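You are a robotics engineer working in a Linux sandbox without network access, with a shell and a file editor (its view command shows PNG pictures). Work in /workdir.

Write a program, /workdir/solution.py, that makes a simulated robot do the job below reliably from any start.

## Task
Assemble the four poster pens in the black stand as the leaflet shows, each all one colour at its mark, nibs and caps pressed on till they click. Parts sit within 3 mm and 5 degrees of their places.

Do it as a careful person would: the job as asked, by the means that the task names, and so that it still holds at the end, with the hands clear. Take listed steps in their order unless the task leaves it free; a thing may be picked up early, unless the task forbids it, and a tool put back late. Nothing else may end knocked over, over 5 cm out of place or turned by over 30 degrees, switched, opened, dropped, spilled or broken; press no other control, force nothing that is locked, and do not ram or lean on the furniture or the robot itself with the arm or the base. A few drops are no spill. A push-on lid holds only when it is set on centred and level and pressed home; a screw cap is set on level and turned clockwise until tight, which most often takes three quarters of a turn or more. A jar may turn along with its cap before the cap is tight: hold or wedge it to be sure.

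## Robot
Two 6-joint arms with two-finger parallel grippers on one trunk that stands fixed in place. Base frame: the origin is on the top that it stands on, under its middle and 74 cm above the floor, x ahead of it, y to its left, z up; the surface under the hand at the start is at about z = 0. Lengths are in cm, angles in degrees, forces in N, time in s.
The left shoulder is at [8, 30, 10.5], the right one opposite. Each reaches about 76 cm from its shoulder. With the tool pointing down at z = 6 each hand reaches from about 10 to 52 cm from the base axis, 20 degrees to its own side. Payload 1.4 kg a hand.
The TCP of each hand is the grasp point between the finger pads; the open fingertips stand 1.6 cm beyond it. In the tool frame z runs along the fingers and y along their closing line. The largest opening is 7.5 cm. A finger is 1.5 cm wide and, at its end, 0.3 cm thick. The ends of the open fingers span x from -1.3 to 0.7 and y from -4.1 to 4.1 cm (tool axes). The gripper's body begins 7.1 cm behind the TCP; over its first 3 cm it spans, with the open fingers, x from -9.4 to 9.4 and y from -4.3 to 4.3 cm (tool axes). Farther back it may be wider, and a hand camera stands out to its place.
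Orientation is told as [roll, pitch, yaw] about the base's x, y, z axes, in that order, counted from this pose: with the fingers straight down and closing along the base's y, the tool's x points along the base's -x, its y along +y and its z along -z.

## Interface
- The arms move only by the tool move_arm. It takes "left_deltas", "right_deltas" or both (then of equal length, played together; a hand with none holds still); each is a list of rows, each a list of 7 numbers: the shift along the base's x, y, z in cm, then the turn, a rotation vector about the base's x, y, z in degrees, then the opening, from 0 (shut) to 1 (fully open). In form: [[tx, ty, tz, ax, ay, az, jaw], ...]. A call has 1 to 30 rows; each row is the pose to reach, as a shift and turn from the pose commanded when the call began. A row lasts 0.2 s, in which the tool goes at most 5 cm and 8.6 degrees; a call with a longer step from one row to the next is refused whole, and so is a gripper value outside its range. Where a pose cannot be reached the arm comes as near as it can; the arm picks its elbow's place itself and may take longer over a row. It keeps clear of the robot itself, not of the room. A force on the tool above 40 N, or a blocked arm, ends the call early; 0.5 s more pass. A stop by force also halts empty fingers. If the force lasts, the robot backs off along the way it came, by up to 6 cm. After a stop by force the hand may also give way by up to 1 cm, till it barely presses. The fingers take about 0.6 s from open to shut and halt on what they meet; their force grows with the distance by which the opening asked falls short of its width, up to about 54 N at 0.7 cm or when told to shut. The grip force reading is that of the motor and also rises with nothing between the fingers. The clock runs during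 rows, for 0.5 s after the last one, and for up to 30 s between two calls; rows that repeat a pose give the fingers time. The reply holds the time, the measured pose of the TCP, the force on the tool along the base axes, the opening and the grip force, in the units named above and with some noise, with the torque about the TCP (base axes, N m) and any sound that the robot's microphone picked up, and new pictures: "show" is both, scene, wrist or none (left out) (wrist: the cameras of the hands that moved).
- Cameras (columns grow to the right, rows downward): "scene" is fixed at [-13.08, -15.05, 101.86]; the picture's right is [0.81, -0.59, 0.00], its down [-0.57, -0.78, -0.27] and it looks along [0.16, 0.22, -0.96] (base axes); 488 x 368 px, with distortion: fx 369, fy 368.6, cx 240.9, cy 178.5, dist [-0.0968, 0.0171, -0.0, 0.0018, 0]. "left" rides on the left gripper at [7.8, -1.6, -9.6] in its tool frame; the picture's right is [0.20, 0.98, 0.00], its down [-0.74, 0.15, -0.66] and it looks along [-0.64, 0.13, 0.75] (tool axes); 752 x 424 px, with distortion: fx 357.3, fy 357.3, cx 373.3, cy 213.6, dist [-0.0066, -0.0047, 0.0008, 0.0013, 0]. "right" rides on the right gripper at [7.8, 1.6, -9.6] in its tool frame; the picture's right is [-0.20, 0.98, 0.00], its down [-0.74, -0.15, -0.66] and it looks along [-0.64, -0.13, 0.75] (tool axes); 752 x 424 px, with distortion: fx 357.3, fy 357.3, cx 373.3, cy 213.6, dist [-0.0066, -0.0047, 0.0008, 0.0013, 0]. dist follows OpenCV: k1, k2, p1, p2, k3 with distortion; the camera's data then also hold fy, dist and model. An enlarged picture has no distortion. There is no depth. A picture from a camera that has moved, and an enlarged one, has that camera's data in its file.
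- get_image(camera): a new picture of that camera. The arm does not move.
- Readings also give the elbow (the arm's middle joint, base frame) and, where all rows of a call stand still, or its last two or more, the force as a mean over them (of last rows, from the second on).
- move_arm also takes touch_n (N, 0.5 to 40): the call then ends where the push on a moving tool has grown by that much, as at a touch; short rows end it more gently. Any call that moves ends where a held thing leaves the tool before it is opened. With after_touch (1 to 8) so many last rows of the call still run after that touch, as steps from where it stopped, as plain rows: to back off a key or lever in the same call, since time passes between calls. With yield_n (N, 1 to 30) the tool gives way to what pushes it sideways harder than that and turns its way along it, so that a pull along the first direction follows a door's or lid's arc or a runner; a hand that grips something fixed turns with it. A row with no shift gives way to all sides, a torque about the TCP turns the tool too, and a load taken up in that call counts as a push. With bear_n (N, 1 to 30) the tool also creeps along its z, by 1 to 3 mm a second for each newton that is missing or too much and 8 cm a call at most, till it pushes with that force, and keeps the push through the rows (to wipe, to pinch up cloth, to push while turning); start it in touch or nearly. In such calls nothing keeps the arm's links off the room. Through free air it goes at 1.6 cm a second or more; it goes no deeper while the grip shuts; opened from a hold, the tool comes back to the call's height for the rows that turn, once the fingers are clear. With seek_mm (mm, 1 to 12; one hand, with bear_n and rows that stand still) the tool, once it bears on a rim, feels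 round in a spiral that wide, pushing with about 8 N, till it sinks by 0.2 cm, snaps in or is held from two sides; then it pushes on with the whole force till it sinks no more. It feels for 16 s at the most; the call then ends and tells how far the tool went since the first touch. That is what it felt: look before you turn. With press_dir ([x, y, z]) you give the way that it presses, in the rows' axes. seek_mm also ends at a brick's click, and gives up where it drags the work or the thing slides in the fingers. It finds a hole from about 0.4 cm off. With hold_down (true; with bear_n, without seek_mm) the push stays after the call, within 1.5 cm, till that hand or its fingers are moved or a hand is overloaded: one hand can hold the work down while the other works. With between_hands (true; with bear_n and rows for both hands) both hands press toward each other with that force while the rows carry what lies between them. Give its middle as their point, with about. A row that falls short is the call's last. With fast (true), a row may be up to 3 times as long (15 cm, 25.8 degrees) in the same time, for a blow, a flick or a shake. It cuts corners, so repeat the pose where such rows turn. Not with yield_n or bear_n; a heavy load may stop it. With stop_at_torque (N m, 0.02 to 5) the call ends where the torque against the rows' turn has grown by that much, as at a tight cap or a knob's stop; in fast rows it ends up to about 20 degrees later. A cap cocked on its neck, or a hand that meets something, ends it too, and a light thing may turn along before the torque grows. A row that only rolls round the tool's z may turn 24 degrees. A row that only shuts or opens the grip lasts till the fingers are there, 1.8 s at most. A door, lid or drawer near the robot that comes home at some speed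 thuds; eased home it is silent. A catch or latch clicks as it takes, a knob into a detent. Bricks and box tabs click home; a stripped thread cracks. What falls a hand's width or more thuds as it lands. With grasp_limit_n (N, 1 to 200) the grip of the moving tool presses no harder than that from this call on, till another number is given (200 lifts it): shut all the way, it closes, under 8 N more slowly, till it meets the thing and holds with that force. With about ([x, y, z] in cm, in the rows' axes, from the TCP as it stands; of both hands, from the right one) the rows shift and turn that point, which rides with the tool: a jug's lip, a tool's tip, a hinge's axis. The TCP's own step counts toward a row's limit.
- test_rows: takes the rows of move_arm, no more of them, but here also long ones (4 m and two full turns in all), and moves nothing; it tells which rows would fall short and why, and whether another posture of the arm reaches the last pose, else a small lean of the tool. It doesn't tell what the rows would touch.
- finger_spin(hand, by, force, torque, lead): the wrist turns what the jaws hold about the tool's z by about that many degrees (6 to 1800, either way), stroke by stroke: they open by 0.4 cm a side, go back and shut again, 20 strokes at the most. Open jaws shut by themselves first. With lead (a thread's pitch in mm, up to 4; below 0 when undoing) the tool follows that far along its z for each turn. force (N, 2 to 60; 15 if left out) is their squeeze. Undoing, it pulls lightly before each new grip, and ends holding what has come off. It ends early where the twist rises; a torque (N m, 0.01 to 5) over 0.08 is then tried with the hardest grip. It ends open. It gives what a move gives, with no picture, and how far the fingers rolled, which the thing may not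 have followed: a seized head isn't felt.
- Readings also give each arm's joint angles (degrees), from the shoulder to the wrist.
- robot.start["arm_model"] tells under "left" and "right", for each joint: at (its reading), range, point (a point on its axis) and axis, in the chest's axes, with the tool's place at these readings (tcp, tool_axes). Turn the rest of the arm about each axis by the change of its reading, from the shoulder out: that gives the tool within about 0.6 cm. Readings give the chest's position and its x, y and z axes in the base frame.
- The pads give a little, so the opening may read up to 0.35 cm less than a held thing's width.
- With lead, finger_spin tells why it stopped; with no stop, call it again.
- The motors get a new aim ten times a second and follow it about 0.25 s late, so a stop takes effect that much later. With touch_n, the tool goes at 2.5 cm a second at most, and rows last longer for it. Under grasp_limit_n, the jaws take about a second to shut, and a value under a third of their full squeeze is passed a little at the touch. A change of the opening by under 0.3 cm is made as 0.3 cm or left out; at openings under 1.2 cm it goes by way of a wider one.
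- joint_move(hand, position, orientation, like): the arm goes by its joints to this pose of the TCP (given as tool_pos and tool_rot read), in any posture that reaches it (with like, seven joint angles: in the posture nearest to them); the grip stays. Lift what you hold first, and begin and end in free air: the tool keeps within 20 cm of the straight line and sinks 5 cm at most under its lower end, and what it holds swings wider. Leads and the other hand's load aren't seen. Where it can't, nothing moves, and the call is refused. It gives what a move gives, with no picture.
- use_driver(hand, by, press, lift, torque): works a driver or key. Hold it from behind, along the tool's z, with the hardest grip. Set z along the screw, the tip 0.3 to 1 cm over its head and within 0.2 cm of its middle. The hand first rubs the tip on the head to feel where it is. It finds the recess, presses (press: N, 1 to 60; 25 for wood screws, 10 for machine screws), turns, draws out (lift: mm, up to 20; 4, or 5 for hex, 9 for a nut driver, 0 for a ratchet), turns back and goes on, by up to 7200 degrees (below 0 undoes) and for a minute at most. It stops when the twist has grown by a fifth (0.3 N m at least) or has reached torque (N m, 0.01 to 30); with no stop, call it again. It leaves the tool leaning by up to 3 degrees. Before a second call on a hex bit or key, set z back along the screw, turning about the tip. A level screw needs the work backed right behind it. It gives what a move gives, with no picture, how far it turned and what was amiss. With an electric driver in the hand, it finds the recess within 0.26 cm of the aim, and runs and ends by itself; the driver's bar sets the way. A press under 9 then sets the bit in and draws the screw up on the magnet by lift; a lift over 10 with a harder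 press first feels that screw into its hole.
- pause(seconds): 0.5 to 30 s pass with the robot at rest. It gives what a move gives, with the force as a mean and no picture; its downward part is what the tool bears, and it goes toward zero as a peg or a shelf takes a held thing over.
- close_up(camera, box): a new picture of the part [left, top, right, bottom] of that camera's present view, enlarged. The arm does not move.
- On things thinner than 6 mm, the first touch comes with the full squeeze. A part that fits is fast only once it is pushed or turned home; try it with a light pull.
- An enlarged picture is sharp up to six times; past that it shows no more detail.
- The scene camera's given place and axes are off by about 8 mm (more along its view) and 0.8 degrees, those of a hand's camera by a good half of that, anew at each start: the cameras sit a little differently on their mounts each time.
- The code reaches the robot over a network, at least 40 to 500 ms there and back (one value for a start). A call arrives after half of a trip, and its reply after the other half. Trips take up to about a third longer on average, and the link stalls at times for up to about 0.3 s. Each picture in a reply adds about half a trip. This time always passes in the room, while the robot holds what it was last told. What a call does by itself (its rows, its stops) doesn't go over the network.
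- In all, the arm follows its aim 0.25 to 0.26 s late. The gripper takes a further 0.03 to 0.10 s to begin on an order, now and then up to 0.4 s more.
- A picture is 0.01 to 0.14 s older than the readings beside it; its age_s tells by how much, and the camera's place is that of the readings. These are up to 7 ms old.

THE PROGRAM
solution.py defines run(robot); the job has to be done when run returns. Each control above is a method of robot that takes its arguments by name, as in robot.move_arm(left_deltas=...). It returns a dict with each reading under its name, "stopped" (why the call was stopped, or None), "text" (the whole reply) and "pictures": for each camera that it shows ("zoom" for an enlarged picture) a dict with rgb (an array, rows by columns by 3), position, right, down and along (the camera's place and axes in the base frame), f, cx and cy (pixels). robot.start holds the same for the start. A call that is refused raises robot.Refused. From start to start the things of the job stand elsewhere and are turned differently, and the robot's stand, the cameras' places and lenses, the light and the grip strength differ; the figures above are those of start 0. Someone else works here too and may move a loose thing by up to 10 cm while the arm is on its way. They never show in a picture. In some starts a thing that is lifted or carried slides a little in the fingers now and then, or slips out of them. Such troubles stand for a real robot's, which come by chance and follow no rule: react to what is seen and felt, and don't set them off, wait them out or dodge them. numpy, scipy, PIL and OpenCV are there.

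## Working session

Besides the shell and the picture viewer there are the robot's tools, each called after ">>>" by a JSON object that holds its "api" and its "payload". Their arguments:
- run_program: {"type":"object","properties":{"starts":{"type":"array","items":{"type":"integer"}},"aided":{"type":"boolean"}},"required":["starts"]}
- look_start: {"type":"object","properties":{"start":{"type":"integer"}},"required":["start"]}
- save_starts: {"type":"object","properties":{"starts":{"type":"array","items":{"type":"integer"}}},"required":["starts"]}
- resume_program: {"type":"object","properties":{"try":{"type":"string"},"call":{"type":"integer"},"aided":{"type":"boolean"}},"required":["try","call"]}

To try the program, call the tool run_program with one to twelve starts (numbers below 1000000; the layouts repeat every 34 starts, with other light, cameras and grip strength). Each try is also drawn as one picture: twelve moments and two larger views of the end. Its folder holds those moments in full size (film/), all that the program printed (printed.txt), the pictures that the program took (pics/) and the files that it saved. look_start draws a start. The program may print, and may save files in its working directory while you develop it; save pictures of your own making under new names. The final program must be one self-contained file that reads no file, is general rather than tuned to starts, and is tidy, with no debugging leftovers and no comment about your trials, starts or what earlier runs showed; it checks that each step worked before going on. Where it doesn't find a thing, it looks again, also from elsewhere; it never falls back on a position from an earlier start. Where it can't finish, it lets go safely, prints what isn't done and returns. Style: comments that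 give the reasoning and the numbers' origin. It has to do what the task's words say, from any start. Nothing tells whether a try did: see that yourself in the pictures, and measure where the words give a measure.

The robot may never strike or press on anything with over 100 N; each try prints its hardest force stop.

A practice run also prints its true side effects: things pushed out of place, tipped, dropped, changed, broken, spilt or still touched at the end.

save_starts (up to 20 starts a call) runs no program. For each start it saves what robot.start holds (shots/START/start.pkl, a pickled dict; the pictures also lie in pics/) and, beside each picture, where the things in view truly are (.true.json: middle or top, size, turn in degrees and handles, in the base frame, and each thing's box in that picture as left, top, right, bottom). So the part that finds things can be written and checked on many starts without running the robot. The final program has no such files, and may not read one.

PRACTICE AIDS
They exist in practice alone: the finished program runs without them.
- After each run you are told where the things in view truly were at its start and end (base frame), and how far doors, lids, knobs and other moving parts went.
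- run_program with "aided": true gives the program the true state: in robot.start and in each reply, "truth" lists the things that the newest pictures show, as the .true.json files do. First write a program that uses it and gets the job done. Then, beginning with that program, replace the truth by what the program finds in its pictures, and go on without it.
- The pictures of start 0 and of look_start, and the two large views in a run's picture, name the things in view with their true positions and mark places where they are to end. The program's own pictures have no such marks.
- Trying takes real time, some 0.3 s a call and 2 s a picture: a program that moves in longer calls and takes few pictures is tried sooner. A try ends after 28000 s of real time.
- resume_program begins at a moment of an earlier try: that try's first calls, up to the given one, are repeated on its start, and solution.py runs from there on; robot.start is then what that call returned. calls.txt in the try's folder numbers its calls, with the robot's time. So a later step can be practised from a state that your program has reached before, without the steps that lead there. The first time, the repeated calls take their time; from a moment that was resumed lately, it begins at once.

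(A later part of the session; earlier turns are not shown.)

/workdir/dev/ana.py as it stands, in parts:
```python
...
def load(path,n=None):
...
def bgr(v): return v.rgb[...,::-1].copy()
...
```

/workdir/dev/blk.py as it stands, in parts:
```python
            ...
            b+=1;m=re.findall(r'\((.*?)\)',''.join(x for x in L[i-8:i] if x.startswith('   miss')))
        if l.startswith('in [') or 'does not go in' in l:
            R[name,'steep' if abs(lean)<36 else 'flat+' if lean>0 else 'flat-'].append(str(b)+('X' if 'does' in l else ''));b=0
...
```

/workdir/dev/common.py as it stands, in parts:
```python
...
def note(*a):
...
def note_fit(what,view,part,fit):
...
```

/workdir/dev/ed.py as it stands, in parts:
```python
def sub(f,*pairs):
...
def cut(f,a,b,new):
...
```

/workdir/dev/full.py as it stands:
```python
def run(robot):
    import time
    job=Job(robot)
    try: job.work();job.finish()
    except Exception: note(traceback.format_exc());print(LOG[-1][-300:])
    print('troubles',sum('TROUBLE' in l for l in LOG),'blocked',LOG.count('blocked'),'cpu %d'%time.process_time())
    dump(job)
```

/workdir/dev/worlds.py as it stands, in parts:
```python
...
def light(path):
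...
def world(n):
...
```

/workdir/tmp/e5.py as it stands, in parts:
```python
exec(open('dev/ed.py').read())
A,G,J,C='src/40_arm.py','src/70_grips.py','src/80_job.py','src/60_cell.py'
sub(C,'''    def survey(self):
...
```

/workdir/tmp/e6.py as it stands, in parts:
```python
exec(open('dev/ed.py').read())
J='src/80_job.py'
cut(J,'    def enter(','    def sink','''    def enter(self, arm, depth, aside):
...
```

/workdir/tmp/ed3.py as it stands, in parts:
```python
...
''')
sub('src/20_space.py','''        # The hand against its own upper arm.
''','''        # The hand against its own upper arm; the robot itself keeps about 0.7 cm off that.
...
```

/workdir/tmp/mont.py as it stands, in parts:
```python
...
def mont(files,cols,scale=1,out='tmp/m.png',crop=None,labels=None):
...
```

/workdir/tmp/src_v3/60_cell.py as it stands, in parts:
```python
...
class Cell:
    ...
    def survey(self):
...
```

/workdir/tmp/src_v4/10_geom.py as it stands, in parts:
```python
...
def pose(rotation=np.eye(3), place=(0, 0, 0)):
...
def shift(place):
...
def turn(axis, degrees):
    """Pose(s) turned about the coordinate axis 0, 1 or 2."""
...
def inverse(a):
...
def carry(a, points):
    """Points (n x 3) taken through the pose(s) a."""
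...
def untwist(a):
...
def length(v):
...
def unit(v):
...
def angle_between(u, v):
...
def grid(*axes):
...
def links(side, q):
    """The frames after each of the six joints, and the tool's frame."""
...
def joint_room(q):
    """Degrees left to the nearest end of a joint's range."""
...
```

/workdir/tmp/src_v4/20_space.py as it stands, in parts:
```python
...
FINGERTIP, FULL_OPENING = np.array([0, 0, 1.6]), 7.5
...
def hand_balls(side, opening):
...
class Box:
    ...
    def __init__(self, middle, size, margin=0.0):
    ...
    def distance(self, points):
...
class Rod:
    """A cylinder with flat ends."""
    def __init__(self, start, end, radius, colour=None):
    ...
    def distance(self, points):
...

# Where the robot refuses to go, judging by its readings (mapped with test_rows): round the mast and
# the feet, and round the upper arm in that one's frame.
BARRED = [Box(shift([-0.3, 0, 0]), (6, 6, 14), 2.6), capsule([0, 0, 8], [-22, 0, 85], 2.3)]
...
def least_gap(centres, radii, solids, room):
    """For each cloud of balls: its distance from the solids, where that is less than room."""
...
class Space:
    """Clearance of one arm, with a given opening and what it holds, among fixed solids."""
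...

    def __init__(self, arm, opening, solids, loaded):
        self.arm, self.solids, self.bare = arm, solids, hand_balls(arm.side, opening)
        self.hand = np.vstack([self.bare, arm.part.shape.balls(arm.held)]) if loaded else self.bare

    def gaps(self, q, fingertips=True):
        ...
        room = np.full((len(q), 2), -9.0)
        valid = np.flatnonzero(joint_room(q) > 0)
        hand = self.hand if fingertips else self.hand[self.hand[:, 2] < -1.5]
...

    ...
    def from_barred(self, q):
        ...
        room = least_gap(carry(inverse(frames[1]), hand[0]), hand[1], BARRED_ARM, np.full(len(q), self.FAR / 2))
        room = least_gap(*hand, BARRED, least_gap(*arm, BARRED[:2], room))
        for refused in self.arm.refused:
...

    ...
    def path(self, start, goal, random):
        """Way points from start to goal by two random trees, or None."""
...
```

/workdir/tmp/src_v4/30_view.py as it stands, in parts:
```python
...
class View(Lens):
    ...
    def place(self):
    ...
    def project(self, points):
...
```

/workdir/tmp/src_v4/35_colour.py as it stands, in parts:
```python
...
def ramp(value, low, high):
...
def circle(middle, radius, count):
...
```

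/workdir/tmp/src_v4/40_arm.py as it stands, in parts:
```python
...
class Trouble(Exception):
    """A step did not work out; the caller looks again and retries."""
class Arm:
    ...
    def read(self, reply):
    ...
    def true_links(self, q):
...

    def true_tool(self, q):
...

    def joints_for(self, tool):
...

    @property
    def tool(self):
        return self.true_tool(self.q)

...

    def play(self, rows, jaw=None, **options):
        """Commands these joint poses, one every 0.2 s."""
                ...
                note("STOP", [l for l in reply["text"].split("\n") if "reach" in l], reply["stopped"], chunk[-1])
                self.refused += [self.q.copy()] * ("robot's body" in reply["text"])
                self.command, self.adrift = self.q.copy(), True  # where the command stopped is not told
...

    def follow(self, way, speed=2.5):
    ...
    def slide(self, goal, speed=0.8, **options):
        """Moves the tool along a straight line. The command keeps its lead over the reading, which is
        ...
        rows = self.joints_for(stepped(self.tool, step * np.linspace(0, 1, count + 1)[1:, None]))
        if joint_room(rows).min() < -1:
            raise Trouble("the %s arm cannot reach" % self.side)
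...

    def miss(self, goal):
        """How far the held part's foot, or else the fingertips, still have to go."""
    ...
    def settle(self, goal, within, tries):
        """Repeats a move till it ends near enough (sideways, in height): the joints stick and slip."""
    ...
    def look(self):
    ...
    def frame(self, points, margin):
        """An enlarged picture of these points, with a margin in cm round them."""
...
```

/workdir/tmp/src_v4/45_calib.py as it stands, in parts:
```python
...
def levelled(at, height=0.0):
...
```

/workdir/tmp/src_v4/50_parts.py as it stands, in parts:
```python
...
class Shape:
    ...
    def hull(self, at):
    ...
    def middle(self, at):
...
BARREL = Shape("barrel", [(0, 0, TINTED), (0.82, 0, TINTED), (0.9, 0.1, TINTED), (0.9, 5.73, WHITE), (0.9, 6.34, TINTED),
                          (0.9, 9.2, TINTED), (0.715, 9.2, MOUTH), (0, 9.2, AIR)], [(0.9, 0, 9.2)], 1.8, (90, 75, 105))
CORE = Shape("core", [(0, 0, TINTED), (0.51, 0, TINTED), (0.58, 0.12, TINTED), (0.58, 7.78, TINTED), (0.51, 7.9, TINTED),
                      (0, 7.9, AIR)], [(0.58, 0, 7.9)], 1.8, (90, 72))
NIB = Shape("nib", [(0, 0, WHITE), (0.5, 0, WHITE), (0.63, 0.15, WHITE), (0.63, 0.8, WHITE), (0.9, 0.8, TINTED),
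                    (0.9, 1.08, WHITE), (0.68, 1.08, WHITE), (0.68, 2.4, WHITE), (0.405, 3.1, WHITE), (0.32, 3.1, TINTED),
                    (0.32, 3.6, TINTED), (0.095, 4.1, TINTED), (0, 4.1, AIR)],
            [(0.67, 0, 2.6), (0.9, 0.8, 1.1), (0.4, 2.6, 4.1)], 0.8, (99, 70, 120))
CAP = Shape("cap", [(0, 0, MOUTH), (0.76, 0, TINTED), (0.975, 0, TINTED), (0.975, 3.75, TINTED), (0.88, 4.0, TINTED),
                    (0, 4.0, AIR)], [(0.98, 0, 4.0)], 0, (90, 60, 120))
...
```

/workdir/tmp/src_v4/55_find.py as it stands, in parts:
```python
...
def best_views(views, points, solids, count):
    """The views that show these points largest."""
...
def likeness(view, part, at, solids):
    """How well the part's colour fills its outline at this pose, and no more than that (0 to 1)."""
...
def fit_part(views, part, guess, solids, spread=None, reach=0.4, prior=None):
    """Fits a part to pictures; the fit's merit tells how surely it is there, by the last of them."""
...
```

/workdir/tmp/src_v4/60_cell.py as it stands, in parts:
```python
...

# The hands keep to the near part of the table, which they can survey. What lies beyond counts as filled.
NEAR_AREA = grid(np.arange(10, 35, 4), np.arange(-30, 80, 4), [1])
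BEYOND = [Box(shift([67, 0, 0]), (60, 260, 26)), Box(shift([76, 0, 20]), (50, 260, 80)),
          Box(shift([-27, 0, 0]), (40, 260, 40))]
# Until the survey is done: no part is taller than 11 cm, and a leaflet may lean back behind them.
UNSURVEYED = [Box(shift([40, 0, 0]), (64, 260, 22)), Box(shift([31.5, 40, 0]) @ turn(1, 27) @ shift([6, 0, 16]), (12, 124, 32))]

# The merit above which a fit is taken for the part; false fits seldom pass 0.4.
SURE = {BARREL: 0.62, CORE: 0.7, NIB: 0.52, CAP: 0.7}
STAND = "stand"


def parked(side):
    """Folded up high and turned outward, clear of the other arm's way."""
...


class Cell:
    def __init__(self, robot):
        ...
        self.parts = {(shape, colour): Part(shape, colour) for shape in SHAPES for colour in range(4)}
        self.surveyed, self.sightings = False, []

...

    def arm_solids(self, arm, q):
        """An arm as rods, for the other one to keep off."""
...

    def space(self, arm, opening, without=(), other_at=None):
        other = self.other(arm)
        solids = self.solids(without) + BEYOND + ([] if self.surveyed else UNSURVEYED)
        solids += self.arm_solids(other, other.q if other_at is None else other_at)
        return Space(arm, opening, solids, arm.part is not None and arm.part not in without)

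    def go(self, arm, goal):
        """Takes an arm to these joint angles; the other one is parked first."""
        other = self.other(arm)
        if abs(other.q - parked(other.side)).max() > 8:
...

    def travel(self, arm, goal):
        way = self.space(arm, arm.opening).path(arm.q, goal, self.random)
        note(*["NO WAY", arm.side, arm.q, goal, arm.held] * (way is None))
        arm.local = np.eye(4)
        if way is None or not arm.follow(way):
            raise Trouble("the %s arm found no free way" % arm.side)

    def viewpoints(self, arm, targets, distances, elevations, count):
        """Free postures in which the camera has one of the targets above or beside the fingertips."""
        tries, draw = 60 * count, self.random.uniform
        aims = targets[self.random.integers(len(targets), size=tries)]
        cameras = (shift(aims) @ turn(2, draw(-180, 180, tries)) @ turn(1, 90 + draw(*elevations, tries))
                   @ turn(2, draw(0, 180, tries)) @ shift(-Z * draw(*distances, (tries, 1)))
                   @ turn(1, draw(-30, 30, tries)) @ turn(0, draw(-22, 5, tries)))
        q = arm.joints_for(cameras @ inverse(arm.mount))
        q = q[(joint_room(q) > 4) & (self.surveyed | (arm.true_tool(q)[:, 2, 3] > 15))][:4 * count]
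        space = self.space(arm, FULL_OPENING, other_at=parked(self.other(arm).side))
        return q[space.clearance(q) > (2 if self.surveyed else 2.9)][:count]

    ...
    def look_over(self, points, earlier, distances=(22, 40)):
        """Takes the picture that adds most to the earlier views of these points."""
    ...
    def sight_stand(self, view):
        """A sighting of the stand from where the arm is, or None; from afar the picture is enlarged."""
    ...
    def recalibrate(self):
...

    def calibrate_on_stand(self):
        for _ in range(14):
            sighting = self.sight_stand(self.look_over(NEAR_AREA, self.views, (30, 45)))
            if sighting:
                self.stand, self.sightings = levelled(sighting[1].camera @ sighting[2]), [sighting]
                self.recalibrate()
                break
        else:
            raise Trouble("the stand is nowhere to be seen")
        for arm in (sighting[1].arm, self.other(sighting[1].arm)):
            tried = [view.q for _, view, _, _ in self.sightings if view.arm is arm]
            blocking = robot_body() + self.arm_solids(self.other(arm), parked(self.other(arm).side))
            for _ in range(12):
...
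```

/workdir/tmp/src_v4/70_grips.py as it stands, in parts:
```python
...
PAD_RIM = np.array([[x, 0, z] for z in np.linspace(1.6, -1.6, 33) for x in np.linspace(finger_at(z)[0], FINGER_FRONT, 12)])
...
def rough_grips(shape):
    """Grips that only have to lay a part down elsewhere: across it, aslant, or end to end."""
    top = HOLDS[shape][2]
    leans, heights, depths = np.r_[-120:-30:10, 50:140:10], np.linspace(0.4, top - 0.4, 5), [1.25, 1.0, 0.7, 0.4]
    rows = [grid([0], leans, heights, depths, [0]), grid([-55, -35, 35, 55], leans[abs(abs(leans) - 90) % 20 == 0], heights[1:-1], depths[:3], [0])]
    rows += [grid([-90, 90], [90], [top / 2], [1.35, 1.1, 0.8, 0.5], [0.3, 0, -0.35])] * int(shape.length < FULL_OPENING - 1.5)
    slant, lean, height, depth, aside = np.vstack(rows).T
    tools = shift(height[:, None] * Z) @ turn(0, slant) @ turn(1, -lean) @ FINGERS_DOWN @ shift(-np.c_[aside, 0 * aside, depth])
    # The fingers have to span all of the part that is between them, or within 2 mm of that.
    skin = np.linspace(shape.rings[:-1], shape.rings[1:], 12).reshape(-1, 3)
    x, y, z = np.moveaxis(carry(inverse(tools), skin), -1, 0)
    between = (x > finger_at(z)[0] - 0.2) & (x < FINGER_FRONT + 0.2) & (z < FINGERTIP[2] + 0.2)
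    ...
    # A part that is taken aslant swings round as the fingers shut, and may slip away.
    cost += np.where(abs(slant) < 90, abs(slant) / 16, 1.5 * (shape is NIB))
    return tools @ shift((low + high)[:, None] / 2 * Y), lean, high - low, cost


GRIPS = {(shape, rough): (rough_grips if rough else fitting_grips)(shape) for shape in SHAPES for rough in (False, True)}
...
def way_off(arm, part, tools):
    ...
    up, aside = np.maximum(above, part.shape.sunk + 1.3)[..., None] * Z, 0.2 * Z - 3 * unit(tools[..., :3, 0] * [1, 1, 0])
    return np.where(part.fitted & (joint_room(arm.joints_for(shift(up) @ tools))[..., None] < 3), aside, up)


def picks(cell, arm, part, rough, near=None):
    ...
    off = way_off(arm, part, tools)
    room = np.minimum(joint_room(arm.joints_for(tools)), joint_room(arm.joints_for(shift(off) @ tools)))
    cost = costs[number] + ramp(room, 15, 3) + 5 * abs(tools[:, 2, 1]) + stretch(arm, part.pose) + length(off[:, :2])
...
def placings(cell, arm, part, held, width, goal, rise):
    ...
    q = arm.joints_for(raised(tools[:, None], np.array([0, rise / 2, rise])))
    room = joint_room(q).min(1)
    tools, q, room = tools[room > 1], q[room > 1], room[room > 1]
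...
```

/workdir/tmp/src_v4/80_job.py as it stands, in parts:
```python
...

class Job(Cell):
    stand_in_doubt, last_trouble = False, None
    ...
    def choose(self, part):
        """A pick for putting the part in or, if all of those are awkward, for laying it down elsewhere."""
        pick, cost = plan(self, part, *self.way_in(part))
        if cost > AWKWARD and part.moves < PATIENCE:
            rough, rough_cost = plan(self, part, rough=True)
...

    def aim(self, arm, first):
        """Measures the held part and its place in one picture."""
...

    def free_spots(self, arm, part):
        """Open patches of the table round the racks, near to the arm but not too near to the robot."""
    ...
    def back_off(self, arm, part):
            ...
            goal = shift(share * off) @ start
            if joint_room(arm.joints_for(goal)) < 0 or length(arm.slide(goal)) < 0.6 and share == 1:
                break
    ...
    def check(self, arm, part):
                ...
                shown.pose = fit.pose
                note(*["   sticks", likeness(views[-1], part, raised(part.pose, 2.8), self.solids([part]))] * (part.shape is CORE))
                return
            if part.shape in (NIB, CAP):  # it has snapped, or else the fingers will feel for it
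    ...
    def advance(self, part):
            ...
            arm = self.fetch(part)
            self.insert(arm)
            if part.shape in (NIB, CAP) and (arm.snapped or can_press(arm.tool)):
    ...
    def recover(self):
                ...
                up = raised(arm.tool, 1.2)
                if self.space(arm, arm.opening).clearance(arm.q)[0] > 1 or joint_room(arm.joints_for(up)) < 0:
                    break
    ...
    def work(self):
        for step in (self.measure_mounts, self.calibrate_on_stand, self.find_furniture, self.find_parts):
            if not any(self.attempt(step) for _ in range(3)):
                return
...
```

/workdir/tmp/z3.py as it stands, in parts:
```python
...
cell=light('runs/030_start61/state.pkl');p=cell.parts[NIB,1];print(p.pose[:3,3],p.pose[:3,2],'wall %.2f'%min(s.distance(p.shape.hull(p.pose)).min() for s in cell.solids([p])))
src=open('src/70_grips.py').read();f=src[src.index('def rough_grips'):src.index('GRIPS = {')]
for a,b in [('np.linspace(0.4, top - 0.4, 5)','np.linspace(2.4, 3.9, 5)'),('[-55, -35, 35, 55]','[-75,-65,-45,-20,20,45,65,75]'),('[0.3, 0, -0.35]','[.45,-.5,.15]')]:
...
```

```bash
cd /workdir && python3 - <<'E'
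exec(open('dev/ed.py').read())
sub('src/40_arm.py','''    @property
    def tool(self):''','''    def room(self, q):
        """Degrees left to the nearest end of a joint's range: that of the command, or the joint's true stop."""
        return np.minimum(joint_room(q), joint_room(q + self.errors))

    @property
    def tool(self):''',
'''        if joint_room(rows).min() < -1:''','''        if self.room(rows).min() < -1:''',
'''("robot's body" in reply["text"])''','''("would meet" in reply["text"])''')
sub('src/20_space.py','valid = np.flatnonzero(joint_room(q) > 0)','valid = np.flatnonzero(self.arm.room(q) > 0)',
'''    def __init__(self, arm, opening, solids, loaded):
        self.arm, self.solids, self.bare = arm, solids, hand_balls(arm.side, opening)
''','''    def __init__(self, arm, opening, solids, barred, loaded):
        self.arm, self.solids, self.barred, self.bare = arm, solids, barred, hand_balls(arm.side, opening)
''',
'''room = least_gap(*hand, BARRED, least_gap(*arm, BARRED[:2], room))''','''room = least_gap(*hand, BARRED + self.barred, least_gap(*arm, BARRED[:2] + self.barred, room))''',
'''# Where the robot refuses to go''','''def arm_solids(frames, radius):
    """An arm as rods, for the other one to keep off."""
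    joints = [frames[k][:3, 3] for k in (1, 2, 3)] + [carry(frames[5], [[0, 0, 3]])[0]]
    hand = Box(frames[6] @ shift([0.5, 0, -6]), (21, 9, 15))
    return [Rod(a - 3 * unit(b - a), b + 3 * unit(b - a), radius) for a, b in zip(joints, joints[1:])] + [hand]


# Where the robot refuses to go''')
cut('src/60_cell.py','    def arm_solids(self','    def go(self','''    def space(self, arm, opening, without=(), other_at=None):
        other = self.other(arm)
        other_at = other.q if other_at is None else other_at
        solids = self.solids(without) + beyond(self.edge) + ([] if self.surveyed else UNSURVEYED)
        # The robot stops a move 7 cm from where it reads the other arm to be; that may be 4 cm from where it is.
        return Space(arm, opening, solids + arm_solids(other.true_links(other_at), 6),
                     arm_solids(links(other.side, other_at), 7.2), arm.part is not None and arm.part not in without)

''')
cut('src/60_cell.py','    def travel(self','    def viewpoints','''    def travel(self, arm, goal):
        """A move that the robot cuts short is planned anew from there, unless something was hit or lost."""
        arm.local = np.eye(4)
        for _ in range(3):
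            way = self.space(arm, arm.opening).path(arm.q, goal, self.random)
            note(*["NO WAY", arm.side, arm.q, goal, arm.held] * (way is None))
            if way is None:
                break
            if arm.follow(way):
                return
            if "blocked" not in (arm.reply["stopped"] or "blocked"):
                raise Trouble("the %s arm was stopped on its way" % arm.side)
            if abs(arm.q - goal).max() < 3:
                return
        raise Trouble("the %s arm found no free way" % arm.side)

''')
sub('src/60_cell.py',
'''# The hands keep to the near part of the table, which they can survey. What lies beyond counts as filled.
NEAR_AREA = grid(np.arange(10, 35, 4), np.arange(-30, 80, 4), [1])
BEYOND = [Box(shift([67, 0, 0]), (60, 260, 26)), Box(shift([76, 0, 20]), (50, 260, 80)),
          Box(shift([-27, 0, 0]), (40, 260, 40))]
''','''# The hands keep to the near part of the table, which they can survey.
NEAR_AREA, NEAR_EDGE = grid(np.arange(10, 35, 4), np.arange(-30, 80, 4), [1]), 37
''','''

# The merit above''','''# The merit above''',
'''def parked(side):''','''def beyond(edge):
    """What lies past this x, far ahead or behind the robot counts as filled."""
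    return [Box(shift([edge + 30, 0, 0]), (60, 260, 26)), Box(shift([76, 0, 20]), (50, 260, 80)),
            Box(shift([-27, 0, 0]), (40, 260, 40))]


def parked(side):''',
'self.surveyed, self.sightings = False, []','self.surveyed, self.sightings, self.edge = False, [], NEAR_EDGE',
'''        q = q[(joint_room(q) > 4) & (self.surveyed | (arm.true_tool(q)[:, 2, 3] > 15))][:4 * count]
''','''        # Till the arm is calibrated, its wrist may be 10 degrees nearer to a stop than it reads.
        q = q[arm.room(q) > 4 if self.surveyed else (arm.room(q) > 10) & (arm.true_tool(q)[:, 2, 3] > 15)][:4 * count]
''',
'self.arm_solids(self.other(arm), parked(self.other(arm).side))','arm_solids(links(self.other(arm).side, parked(self.other(arm).side)), 6)',
'''    def calibrate_on_stand(self):
        for _ in range(14):
            sighting = self.sight_stand(self.look_over(NEAR_AREA, self.views, (30, 45)))
            if sighting:
                self.stand, self.sightings = levelled(sighting[1].camera @ sighting[2]), [sighting]
                self.recalibrate()
                break
        else:
            raise Trouble("the stand is nowhere to be seen")
        for arm in (sighting[1].arm, self.other(sighting[1].arm)):
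''','''    def discover_stand(self):
        for _ in range(14):
            sighting = self.sight_stand(self.look_over(NEAR_AREA, self.views, (30, 45)))
            if sighting:
                self.stand, self.sightings = levelled(sighting[1].camera @ sighting[2]), [sighting]
                self.recalibrate()
                return
        raise Trouble("the stand is nowhere to be seen")

    def calibrate_on_stand(self):
        for arm in sorted(self.arms, key=lambda arm: arm is not self.sightings[0][1].arm):
''')
sub('src/70_grips.py','joint_room(arm.joints_for(shift(up) @ tools))','arm.room(arm.joints_for(shift(up) @ tools))',
'np.minimum(joint_room(arm.joints_for(tools)), joint_room(arm.joints_for(shift(off) @ tools)))','np.minimum(arm.room(arm.joints_for(tools)), arm.room(arm.joints_for(shift(off) @ tools)))',
'room = joint_room(q).min(1)','room = arm.room(q).min(1)')
sub('src/80_job.py','joint_room(arm.joints_for(goal))','arm.room(arm.joints_for(goal))','joint_room(arm.joints_for(up))','arm.room(arm.joints_for(up))',
'''(self.measure_mounts, self.calibrate_on_stand, self.find_furniture, self.find_parts):
            if not any(self.attempt(step) for _ in range(3)):''','''(self.measure_mounts, self.discover_stand, self.calibrate_on_stand, self.find_furniture, self.find_parts):
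            if not any(self.attempt(step) for _ in range(5)):''',
'''        pick, cost = plan(self, part, *self.way_in(part))
''','''        if part.pose[0, 3] > NEAR_EDGE - 7:  # it has rolled far; the hand needs 12 cm round it
            self.edge = max(self.edge, part.pose[0, 3] + 12)
        pick, cost = plan(self, part, *self.way_in(part))
''')
E
grep -n "joint_room" src/*.py; cat tmp/y4.py tmp/z3.py; dev/tr.sh runs/030_start61 | tail -30
```

```text
src/10_geom.py:144:def joint_room(q):
src/40_arm.py:44:        return np.minimum(joint_room(q), joint_room(q + self.errors))
src/70_grips.py:98:    return 5 * ramp(np.minimum(space.from_barred(command), joint_room(command) / 3 + 1), 0.8, -0.8)
exec(open('/workdir/dev/worlds.py').read())
def d(pk,c): return '-' if pk is None else '%s%d%s %.1f/%.1f'%(pk.arm.side[0],pk.lean,'s'*int(pk.off[2]<1),pk.cost,c)
for n in map(int,sys.argv[1:]):
    cell=world(n);t=time.process_time();row=[]
    for shape in SHAPES:
        left=[cell.parts[shape,c] for c in range(4)];seen=set()
        left.sort(key=lambda p:p.pose[2,2]<.9)
        while left:
            p=left.pop(0);pk,tot=plan(cell,p,*cell.way_in(p))
            if tot>7.5 or (pk and pk.cost>5):
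                r=plan(cell,p,rough=True)
                if pk is None and r[0] is None and p not in seen: seen.add(p);left.append(p);continue
                row.append('%s%s[%d]:%s R:%s'%(p.name[0],shape.name[:3],angle_between(p.pose[:3,2],Z),d(pk,tot),d(*r).split('/')[0]))
            p.pose=shift(cell.seat(p));p.fitted=True
            if shape in (NIB,CAP):
                pk,c=plan(cell,p)
                if c>4.5: row.append('PRESS %s%s %s'%(p.name[0],shape.name[:3],d(pk,c)))
    print(n,'%ds'%(time.process_time()-t),' | '.join(row),flush=True)
exec(open('/workdir/dev/worlds.py').read())
cell=light('runs/030_start40/state.pkl');a=cell.arms[1];l=cell.arms[0]
q=np.array([79,36,33,76,-20,102.]);
def gap(q):
    e=(l.errors,l.base);l.errors=np.zeros(6);l.base=np.eye(4);S=cell.arm_solids(l,parked('left'));l.errors,l.base=e
    h,ar=arm_balls(links('right',q),hand_balls('right',1.5))
    h2,_=arm_balls(a.true_links(q),hand_balls('right',1.5))
    return [np.round((s.distance(h[0])-h[1]).min(),1) for s in S],[np.round((s.distance(h2[0])-h2[1]).min(),1) for s in S]
print(gap(q),gap(np.array([80.23,38.28,30.93,74.74,-21.21,106.45])),gap(np.array([71,34,31,79,2,113.])))
cell=light('runs/030_start61/state.pkl');p=cell.parts[NIB,1];print(p.pose[:3,3],p.pose[:3,2],'wall %.2f'%min(s.distance(p.shape.hull(p.pose)).min() for s in cell.solids([p])))
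src=open('src/70_grips.py').read();f=src[src.index('def rough_grips'):src.index('GRIPS = {')]
for a,b in [('np.linspace(0.4, top - 0.4, 5)','np.linspace(2.4, 3.9, 5)'),('[-55, -35, 35, 55]','[-75,-65,-45,-20,20,45,65,75]'),('[0.3, 0, -0.35]','[.45,-.5,.15]')]:
    exec(f.replace(a,b));GRIPS[NIB,True]=rough_grips(NIB);pk,c=plan(cell,p,rough=True);print(b,pk and '%s %d slant %d w%.1f o%.1f %.1f'%(pk.arm.side[0],pk.lean,90-angle_between(pk.held[:3,2],Y),pk.width,pk.opening,c),pk and pk.held[:3,3])
411:plan green nib  left lean -65 open 2.66 cost 6.77 11.43
412:put down green nib [29.   12.9   1.06] [-0.   -0.99 -0.16] 8.4 0.6
414:plan green nib  left lean 67 open 2.66 cost 5.68 7.29 [1.91 0.   2.09] BLOCKED3
414:plan green nib  left lean 67 open 2.66 cost 5.68 7.29
446:TROUBLE the left arm cannot reach 
447:TROUBLE the hand has no room to put the green nib in 
456:plan green nib  left lean 67 open 2.66 cost 7.87 11.99
457:put down green nib [23.52 -8.62  1.06] [-0.99  0.   -0.16] 8.58 0.6
475:plan blue nib  None None
476:put down blue nib [30.75 -3.11  1.06] [-0.86 -0.49 -0.16] 8.22 0.6
521:plan yellow nib rough None None
522:TROUBLE there is no grip for the yellow nib 
580:plan yellow nib rough None None
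581:TROUBLE there is no grip for the yellow nib 
583:plan yellow nib rough None None
584:TROUBLE there is no grip for the yellow nib 
594:plan yellow nib rough None None
595:TROUBLE there is no grip for the yellow nib 
597:plan yellow nib rough None None
598:TROUBLE there is no grip for the yellow nib 
610:plan yellow nib rough None None
611:TROUBLE there is no grip for the yellow nib 
613:plan yellow nib rough None None
614:TROUBLE there is no grip for the yellow nib 
727:plan yellow nib rough None None
728:TROUBLE there is no grip for the yellow nib 
740:plan yellow nib rough None None
741:TROUBLE there is no grip for the yellow nib 
743:plan yellow nib rough None None
744:TROUBLE there is no grip for the yellow nib 
```

```bash
cd /workdir && cat > tmp/c1.py <<'E'
exec(open('/workdir/dev/worlds.py').read())
cell=light('runs/030_start61/survey.pkl');p=cell.parts[NIB,1]
print(p.pose[:3,3],p.pose[:3,2],cell.truth['yellow pen nib'])
for r in cell.racks: print(r.top[:3,3],r.top[:3,0],r.height,'gap',r.solid.distance(p.shape.hull(p.pose)).min(), carry(inverse(r.top),carry(p.pose,[0*Z,4.1*Z])))
print('stand',cell.stand[:3,3],cell.stand[:3,0])
for q in cell.parts.values(): print(q.name,q.pose[:3,3],q.pose[:3,2], '%.1f'%min(s.distance(p.shape.hull(p.pose)).min() for s in q.solids()))
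cell2,D=load('runs/030_start61/state.pkl')
V=best_views(cell2.views,carry(p.pose,[0*Z,2*Z,4*Z]),[],4)
out=[]
for v in V:
    c=v.project(p.shape.middle(p.pose)[None])[0];s=3.5
    out.append(cv2.warpAffine(bgr(v),np.c_[s*np.eye(2),np.array([250,200])-s*c],(500,400),flags=cv2.INTER_CUBIC))
mont(out,2,1,out='tmp/a.png')
E
python3 tmp/c1.py
```

```text
[12.49 11.61  1.07] [ 0.16 -0.97 -0.17] {'name': 'yellow pen nib', 'centre': [13.4, 9.3, 0.7], 'size': [1.8, 1.8, 4.1], 'yaw': -131.0, 'tilt': 99, 'foot_top_z': [-0.7, 2.1]}
[18.37  8.88  1.4 ] [ 0. -1. -0.] 1.4 gap 0.06217033960028928 [[-2.76 -5.87 -0.33]
 [ 1.23 -5.22 -1.02]]
[19.13 56.35  2.4 ] [-0.01 -1.   -0.  ] 2.4 gap 35.1882349520356 [[44.79 -6.24 -1.33]
 [48.77 -5.53 -2.02]]
stand [22.15 32.95  0.  ] [ 0.45 -0.89  0.  ]
red barrel [21.71 53.82  0.6 ] [0. 0. 1.] 42.1
yellow barrel [21.8  63.82  0.6 ] [0. 0. 1.] 51.9
green barrel [20.26 48.16  0.74] [0.15 0.08 0.99] 36.3
blue barrel [21.76 58.82  0.6 ] [0. 0. 1.] 47.0
red core [16.56 58.87  0.6 ] [0. 0. 1.] 46.7
yellow core [16.47 48.87  0.6 ] [0. 0. 1.] 36.7
green core [16.6  63.87  0.6 ] [0. 0. 1.] 51.7
blue core [16.51 53.87  0.6 ] [0. 0. 1.] 41.7
red nib [13.35 -1.92  1.04] [ 0.83 -0.54 -0.14] 9.0
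yellow nib [12.49 11.61  1.07] [ 0.16 -0.97 -0.17] -0.1
green nib [11.1  17.7   1.09] [ 0.49 -0.85 -0.18] 2.3
blue nib [11.58  4.4   1.1 ] [-0.09 -0.98 -0.18] 3.3
red cap [20.94 16.39  1.4 ] [0. 0. 1.] 8.2
yellow cap [18.26  7.45  2.37] [ 0.56 -0.83  0.01] 4.5
green cap [21.    1.39  1.4 ] [0. 0. 1.] 9.0
blue cap [20.96 11.39  1.4 ] [0. 0. 1.] 6.5
```

View /workdir/tmp/a.png

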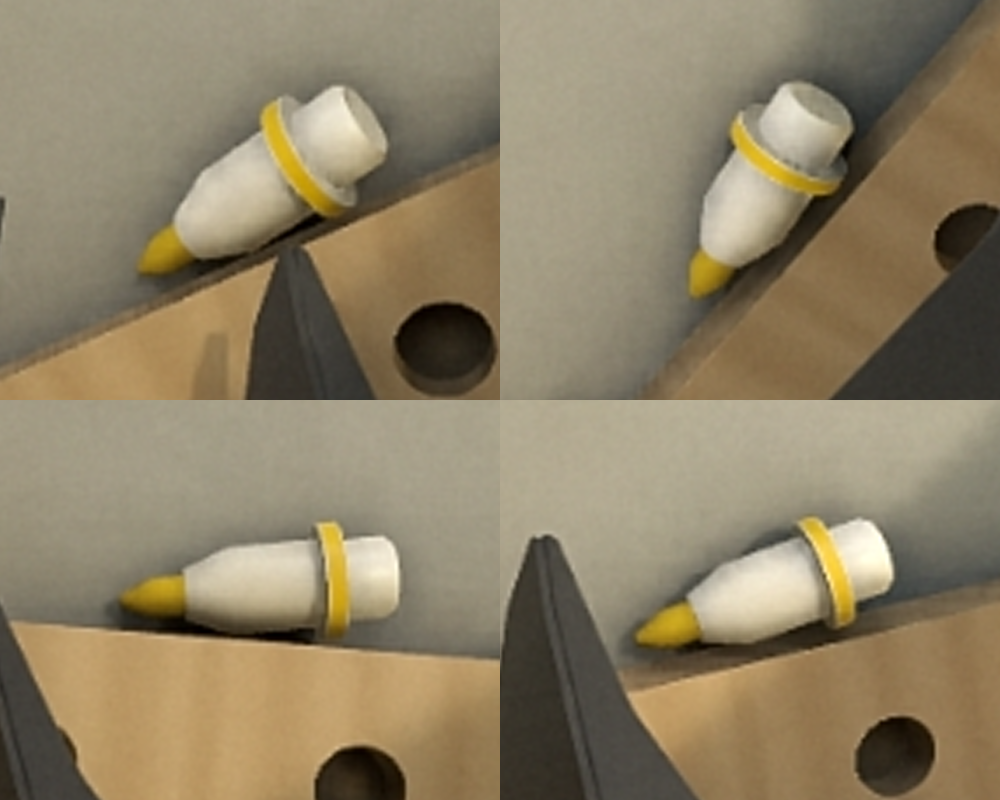

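```bash
cd /workdir && cat > tmp/z3.py <<'E'
exec(open('/workdir/dev/worlds.py').read())
src=open('src/70_grips.py').read();f=src[src.index('def rough_grips'):src.index('GRIPS = {')]
for path in ('runs/030_start61/survey.pkl','runs/030_start61/core.pkl',27):
  cell=light(path) if path!=27 else world(27);p=cell.parts[NIB,1]
  for a in cell.arms: a.q=parked(a.side)
  for a,b in [('xx','xx'),('np.linspace(0.4, top - 0.4, 5)','np.array([-.3,-.3,-.15,0,0])'),('np.linspace(0.4, top - 0.4, 5)','np.linspace(2.4, 3.9, 5)'),('[-55, -35, 35, 55]','[-75,-65,-45,-20,20,45,65,75]'),('[0.3, 0, -0.35]','[.45,-.5,.15]')]:
    exec(f.replace(a,b));GRIPS[NIB,True]=rough_grips(NIB);pk,c=plan(cell,p,rough=True);print(b,pk and '%s %d slant %d w%.1f o%.1f %.1f'%(pk.arm.side[0],pk.lean,90-angle_between(pk.held[:3,2],Y),pk.width,pk.opening,c),pk and pk.held[:3,3])
E
python3 tmp/z3.py
```

```text
xx None None
np.array([-.3,-.3,-.15,0,0]) l 110 slant 0 w1.3 o1.7 6.7 [-0.28 -0.    1.35]
np.linspace(2.4, 3.9, 5) None None
[-75,-65,-45,-20,20,45,65,75] l -110 slant 75 w4.1 o5.4 7.2 [-0.19 -1.93  0.93]
[.45,-.5,.15] None None
xx None None
np.array([-.3,-.3,-.15,0,0]) l 110 slant 0 w1.3 o1.7 6.7 [-0.28 -0.    1.35]
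np.linspace(2.4, 3.9, 5) None None
[-75,-65,-45,-20,20,45,65,75] l -110 slant 75 w4.1 o5.4 7.2 [-0.19 -1.93  0.93]
[.45,-.5,.15] None None
xx r -90 slant 55 w2.9 o3.0 9.3 [-0.46 -1.17  1.  ]
np.array([-.3,-.3,-.15,0,0]) l 110 slant 0 w1.3 o2.1 5.0 [-0.28 -0.    1.35]
np.linspace(2.4, 3.9, 5) r 90 slant 90 w4.1 o4.2 10.2 [ 0.3  -2.05  1.35]
[-75,-65,-45,-20,20,45,65,75] l -110 slant 75 w4.1 o5.4 7.0 [-0.19 -1.93  0.93]
[.45,-.5,.15] l 90 slant 90 w4.1 o4.8 8.3 [ 0.45 -2.05  1.35]
```

```bash
cd /workdir && python3 - <<'E'
exec(open('dev/ed.py').read())
sub('src/70_grips.py','''    leans, heights, depths = np.r_[-120:-30:10, 50:140:10], np.linspace(0.4, top - 0.4, 5), [1.25, 1.0, 0.7, 0.4]
    rows = [grid([0], leans, heights, depths, [0]), grid([-55, -35, 35, 55], leans[abs(abs(leans) - 90) % 20 == 0], heights[1:-1], depths[:3], [0])]
    rows += [grid([-90, 90], [90], [top / 2], [1.35, 1.1, 0.8, 0.5], [0.3, 0, -0.35])] * int(shape.length < FULL_OPENING - 1.5)
''','''    leans, heights, depths = np.r_[-120:-30:10, 50:140:10], np.linspace(0.4, top - 0.4, 5), [1.25, 1.0, 0.7, 0.4]
    slants = [-55, -35, 35, 55] + [-75, 75] * (shape in (NIB, CAP))
    rows = [grid([0], leans, heights, depths, [0]), grid(slants, leans[leans % 20 == 10], heights[1:-1], depths[:3], [0])]
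    if shape in (NIB, CAP):
        rows.append(grid([-90, 90], [90], [top / 2], [1.35, 1.1, 0.8, 0.5], [0.45, 0.2, -0.1, -0.45]))
    if shape is NIB:  # when its flange lies against something, there is still room beside its plug
        rows.append(grid([0], leans, [-0.3, -0.1, 0.1], depths, [0]))
''','''    cost += np.where(abs(slant) < 90, abs(slant) / 16, 1.5 * (shape is NIB))
''','''    cost += np.where(abs(slant) < 90, abs(slant) / 16, 1.5 * (shape is NIB)) + ramp(height, 0.4, -0.3)
''')
E
python3 dev/blk.py 28 29 30; python3 -c "
import numpy as np
l=np.r_[-120:-30:10, 50:140:10];print(l[abs(abs(l)-90)%20==0],l[l%20==10])"
```

```text
('barrel', 'steep') 0 0 0 0 0 0 0 0 0 0 0 0 2 0 0 0 0 0 0 0 5 0 0 0 12X
('cap', 'flat+') 0 0 0 0 0 0 0 0 0 0 0 0
('cap', 'flat-') 0 0
('cap', 'steep') 0 0 0 0 0 0 0 0 0
('core', 'steep') 0 0 1 0 0 0 0 0 0 0 0 0 0 0 0 0 1 0 0 0 0 0 0 0
('nib', 'flat+') 7 6 1 9X 9X 0 0 7 7 2 9X 2 7 0 5
('nib', 'flat-') 0
('nib', 'steep') 0 0 0 0 0 0 0 0 0 0 0
[-110  -90  -70  -50   50   70   90  110  130] [-110  -90  -70  -50   50   70   90  110  130]
```

```bash
cd /workdir && python3 - <<'E'
exec(open('dev/ed.py').read())
s=open('src/80_job.py').read()
head=s[:s.index('class Job(Cell):')]
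i=s.index('    def aim(self, arm, first):');j=s.index('    def free_spots')
s=s[:i]+s[j:]
s=s.replace('self.insert(arm)','Insertion(self, arm).make()')
ins='''def steady_fit(views, part, start, prior, solids, spread, others):
    """The part's fit; if much of its outline is missing there, the best one from the other starts."""
    fit = fit_part(views, part, start, solids, spread, 0.5, prior)
    if fit.found < 0.75:
        note_fit("doubt", views[-1], part, fit)
        best = max((fit_part(views, part, other, solids, spread, 0.4) for other in others), key=lambda fit: fit.found * min(fit.count, 60))
        fit = best if best.found > fit.found + 0.1 else fit
    return fit


class Insertion:
    """Puts the held part into or onto its place, guided by the hand's camera."""

    def __init__(self, job, arm):
        self.job, self.arm, self.part, self.base = job, arm, arm.part, job.base_of(arm.part)
        self.entry, self.gripped = SEATS[self.part.shape][2], arm.held
        self.planned = self.sighted = None  # the tool's pose with the part at its goal; the base as first seen

    def over_seat(self, height):
        """The tool's pose in which the held part is this high above where it first meets its place."""
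        return upright_at(self.planned, self.arm.held, self.job.seat(self.part) + (self.entry + height) * Z)

    def aim(self, first):
        """Measures the held part and its place in one picture, so that the arm's errors cancel."""
        job, arm, part = self.job, self.arm, self.part
        mouth, hiding = job.seat(part) + self.entry * Z, part.solids(arm.tool @ arm.held)
        views = [arm.look()] if first else []
        anchored = first and job.anchor(views, STAND, hiding)
        shown = [part.shape.hull(arm.tool @ arm.held), circle(mouth, 1, 8)[0]] + [mouth - 3.5 * Z] * bool(self.base)
        views.append(arm.frame(np.vstack(shown), 0.9))
        seen = self.sight_base(views, hiding, anchored) if self.base else job.anchor(views, STAND, hiding, 0.3)
        if first and not seen:
            job.stand_in_doubt = True
            raise Trouble("the place for the %s is not where it was" % part.name)
        # The part may have slid or swung between the pads.
        view, grip = views[-1], shift(carry(inverse(arm.held), [FINGERTIP / 2])[0] * Z)
        last = view.tool @ arm.held
        others = [last @ grip @ shift(slid * Z) @ turn(1, swing) @ inverse(grip)
                  for slid, swing in grid([-1.4, -0.7, 0, 0.7], [-20, -12, -5, 0, 5, 12, 20])]
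        fit = steady_fit([view], part, last, view.tool @ self.gripped, job.solids(), [0.3, 0.2, 0.3, 2, 3], others)
        note_fit("held", view, part, fit)
        note("   moved in hand", untwist(inverse(last) @ fit.pose), "off", fit.pose[:3, 3] - job.seat(part))
        if fit.found > 0.5:
            arm.held = inverse(view.tool) @ fit.pose
            if first or length(fit.pose[:3, 3] - last[:3, 3]) > 0.25:
                self.gripped = arm.held

    def sight_base(self, views, hiding, anchored):
        """Measures the part that is to take the held one. Against the leaflet's pens a fit may go astray."""
        base, first = self.base, self.sighted is None
        spread = [0.1, 0.1, 0.03, 0.3, 0.3] if not first else [0.15, 0.15, 0.05, 1, 1] if anchored else [0.4, 0.4, 0.15, 1, 1]
        across = unit(np.cross(base.pose[:3, 3] - views[-1].camera[:3, 3], Z))
        others = [shift(aside * across + up * Z) @ base.pose for aside, up in grid([-0.9, -0.45, 0, 0.45, 0.9], [-0.4, 0, 0.4])]
        fit = steady_fit(views, base, base.pose, self.sighted, self.job.solids([base]) + hiding, spread, others)
        note_fit("target", views[-1], base, fit)
        note("   moved", untwist(inverse(base.pose) @ fit.pose))
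        seen = fit.found > 0.55 and fit.count > 20
        base.pose = fit.pose if seen else base.pose
        if first or length(base.pose[:3, 3] - self.sighted[:3, 3]) > 0.25:
            self.sighted = base.pose
        return seen or anchored and fit.count <= 20  # if it is hidden, the stand tells where it is

    def enter(self, depth, aside):
        """Lowers the held part by up to 0.8 cm past the rim of its place; False if that is in its way."""
        return all(self.arm.settle(shift(aside) @ self.over_seat(height), (np.inf, 0.24), 2)
                   for height in np.linspace(0.1, -min(depth, 0.8), 4))

    def sink(self, depth):
        """Lowers the held part on to this depth, and lets its place guide it; False if it sticks."""
        arm = self.arm
        for _ in range(12):
            left = -arm.miss(self.over_seat(-depth))[2]
            if left < 0.24 or arm.bearing:
                break
            arm.slide(upright_at(arm.tool, arm.held, (arm.tool @ arm.held)[:3, 3] - min(left, 0.7) * Z))
        return left < 0.7

    def search_pattern(self):
        """Offsets to try in turn, in a widening spiral.

        Seen from the side, a part's distance is known from its size alone: that scatters by 0.2 cm, and
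        makes the part go too far by as much. So then the spiral is drawn out along the line of sight."""
        sight = (self.arm.tool @ self.arm.held)[:3, 3] - (self.arm.tool @ self.arm.mount)[:3, 3]
        side_on, ahead = ramp(angle_between(sight, -Z), 50, 70), unit(sight * [1, 1, 0])
        for attempt, further in enumerate([-0.2, -0.45, 0.05, -0.7, 0.3, -0.3, -0.05, -0.55, 0.2, -0.2, -0.8, 0.45]):
            a, b, _ = carry(turn(2, 137 * attempt), [0.07 * np.sqrt(max(attempt - 1, 0)) * X])[0]
            yield (a + side_on * (further - a)) * ahead + b * (1 - 0.6 * side_on) * np.cross(Z, ahead)

    def make(self):
        job, arm, part = self.job, self.arm, self.part
        goal, rise = job.way_in(part)
        self.planned, cost = placings(job, arm, part, arm.held, arm.opening, goal, rise)
        if cost == np.inf:
            raise Trouble("the hand has no room to put the %s in" % part.name)
        job.go(arm, arm.joints_for(raised(self.planned, rise)))
        self.aim(True)
        arm.snapped = False
        arm.settle(self.over_seat(0.9), (0.3, 0.3), 3)
        # The wrist is too soft to slide a part that has caught on the rim, so it lifts off and tries anew.
        # Going steadily down keeps the joints' friction on one side, and the errors small.
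        for aside in self.search_pattern():
            above = arm.command
            for height in (0.6, 0.35):
                arm.slide(shift(aside) @ self.over_seat(height))
            self.aim(False)
            depth = self.entry - (0.1 if part.shape is BARREL else 0.25)
            if part.shape is CORE:
                depth = min(CORE_DEPTH, carry(inverse(arm.held), PAD_RIM)[:, 2].min() - 0.4)
            if self.enter(depth, aside) and self.sink(depth):
                part.fitted = True
                note("in", aside, (arm.tool @ arm.held)[:3, 3] - job.seat(part), arm.force, "ahead", ((arm.tool @ arm.held)[:3, 3] - job.seat(part)) @ unit(((arm.tool @ arm.held)[:3, 3] - (arm.tool @ arm.mount)[:3, 3]) * [1, 1, 0]))
                return
            note("blocked")
            arm.play(np.linspace(arm.command, above, 4)[1:])
            arm.slide(self.over_seat(1.0))
        part.certainty = 0
        raise Trouble("the %s does not go in" % part.name)


'''
s=s.replace('class Job(Cell):',ins+'class Job(Cell):')
s=s.replace('''                note(*["   sticks", likeness(views[-1], part, raised(part.pose, 2.8), self.solids([part]))] * (part.shape is CORE))
''','')
open('src/80_job.py','w').write(s)
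E
sed -i "s/l.startswith('in \[')/l.startswith('in ')/" dev/blk.py; python3 dev/blk.py 30; dev/mk.sh dev/full.py; sed -n 400,447p runs/030_start61/log.txt | cut -c1-200
```

```text
('barrel', 'steep') 0 0 0 0 0 0 0 0 2 0 0 0 0 0 0 0 0 0 0 0 0 0 0 0 12X 0 0 0 0
('cap', 'flat+') 0 0 0 0 0 0 0 0 0 0 0 0 0
('cap', 'flat-') 0
('cap', 'steep') 0 0 0 0 0 0 0 0 0 0 0 0
('core', 'flat+') 0
('core', 'steep') 0 0 0 0 1 0 0 0 0 0 0 0 0 0 0 0 0 0 0 0 0 0 0 0 0 0 0
('nib', 'flat+') 1 0 0 0 0 0 6 0 0 0 0 1
('nib', 'flat-') 0 0 0 0
('nib', 'steep') 0 0 0 0 0 0 0 0 0 0
   miss (4 12 -20) (-1 5 -1) (8 -6 -5) (0 -5 4)
grip 1.72 12.3 [ 0.05 -0.08  0.05]
   miss (-4 -2 25) (-6 -6 6) (5 -8 -3)
plan green nib  left lean 67 open 2.66 cost 5.72 7.32 [1.91 0.   2.09]
plan green nib  None None
plan green nib  right lean 91 open 2.66 cost 4.17 9.61 [2.01 0.   1.02]
plan green nib  left lean 73 open 2.66 cost 6.16 10.34 [ 1.82 -0.    1.84]
plan green nib  left lean -71 open 2.66 cost 8.22 13.54 [-2.2   0.    2.04]
plan green nib  right lean 91 open 2.66 cost 9.03 14.47 [2.01 0.   1.26]
plan green nib  left lean 67 open 2.66 cost 7.96 9.94 [1.72 0.   2.13]
plan green nib  right lean 85 open 2.66 cost 5.06 9.07 [ 1.87 -0.    1.34]
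plan green nib  left lean -65 open 2.66 cost 6.77 11.43 [-2.01 -0.    2.2 ]
put down green nib [29.   12.9   1.06] [-0.   -0.99 -0.16] 8.4 0.6
   miss (-11 10 -24) (2 -12 17) (3 1 -1) (1 0 10) (4 3 -10) (1 -1 -27) (8 -7 38) (-7 -1 -8)
plan green nib  left lean 67 open 2.66 cost 5.68 7.29 [1.91 0.   2.09]
anchor rack f0.78 n51 [ 0.18  0.25  0.05 -0.03 -0.08 -0.12]
inspect #54 green nib m0.94 f0.98 n171 [28.93 13.01  1.23] tilt 100.4
   rested [ 0.01 -0.   -0.13]
pick lean 73 open 2.66 cost 5.35
   miss (-12 10 6) (6 -10 0) (-5 3 -35) (1 0 -3)
grip 1.23 25.1 [ 0.03  0.01 -0.01]
   miss (9 -7 48) (5 4 25) (7 -14 -2)
anchor stand f0.00 n0 [ 0.  0.  0.  0.  0. -0.]
target #55 green barrel m0.02 f0.66 n76 [23.31 31.32  0.92] tilt 0.5
   moved [-0.39  0.38 -0.18  0.53  0.06 -0.  ]
held #55 green nib m0.79 f0.87 n135 [23.69 31.02 11.97] tilt 1.1
   moved in hand [-0.07  0.02 -0.11  0.23  0.19  0.  ] off [ 0.35 -0.22  2.64]
   miss (-16 36 9) (9 -16 9) (-13 6 -4) (-4 0 -3)
target #56 green barrel m0.32 f0.35 n124 [23.53 31.08  0.9 ] tilt 0.8
   moved [ 0.21 -0.24 -0.02  0.32  0.23 -0.  ]
held #56 green nib m0.62 f0.81 n134 [23.18 31.08 10.48] tilt 0.3
   moved in hand [-0.06 -0.02 -0.02 -0.12  0.33 -0.  ] off [-0.16 -0.17  1.16]
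   miss (0 3 -8) (0 -8 -4) (-6 7 -21) (-15 19 -41) (-20 4 -36)
blocked
   miss (2 -1 4) (-6 12 -6) (1 -6 1) (2 4 6) (0 1 -2) (-3 15 -17) (-18 8 -41) (-32 -4 -43)
blocked
   miss (12 6 11) (2 17 1) (-2 0 9) (5 4 -2) (-3 0 -6) (-4 11 -17) (-22 1 -43) (-25 11 -35)
blocked
   miss (0 4 -7) (6 18 -1) (9 -10 15)
target #57 green barrel m0.39 f0.43 n143 [23.51 31.06  0.92] tilt 0.9
   moved [ 0.19 -0.25  0.    0.35  0.29 -0.  ]
held #57 green nib m0.70 f0.85 n124 [23.19 31.35 10.33] tilt 0.7
   moved in hand [ 0.01 -0.    0.01 -0.13  0.03 -0.  ] off [-0.15  0.1   1.01]
   miss (6 -2 9) (-16 6 -3) (-11 3 -19) (-19 6 -38) (-23 20 -34)
blocked
   miss (9 21 19)
TROUBLE the left arm cannot reach 
TROUBLE the hand has no room to put the green nib in 
```

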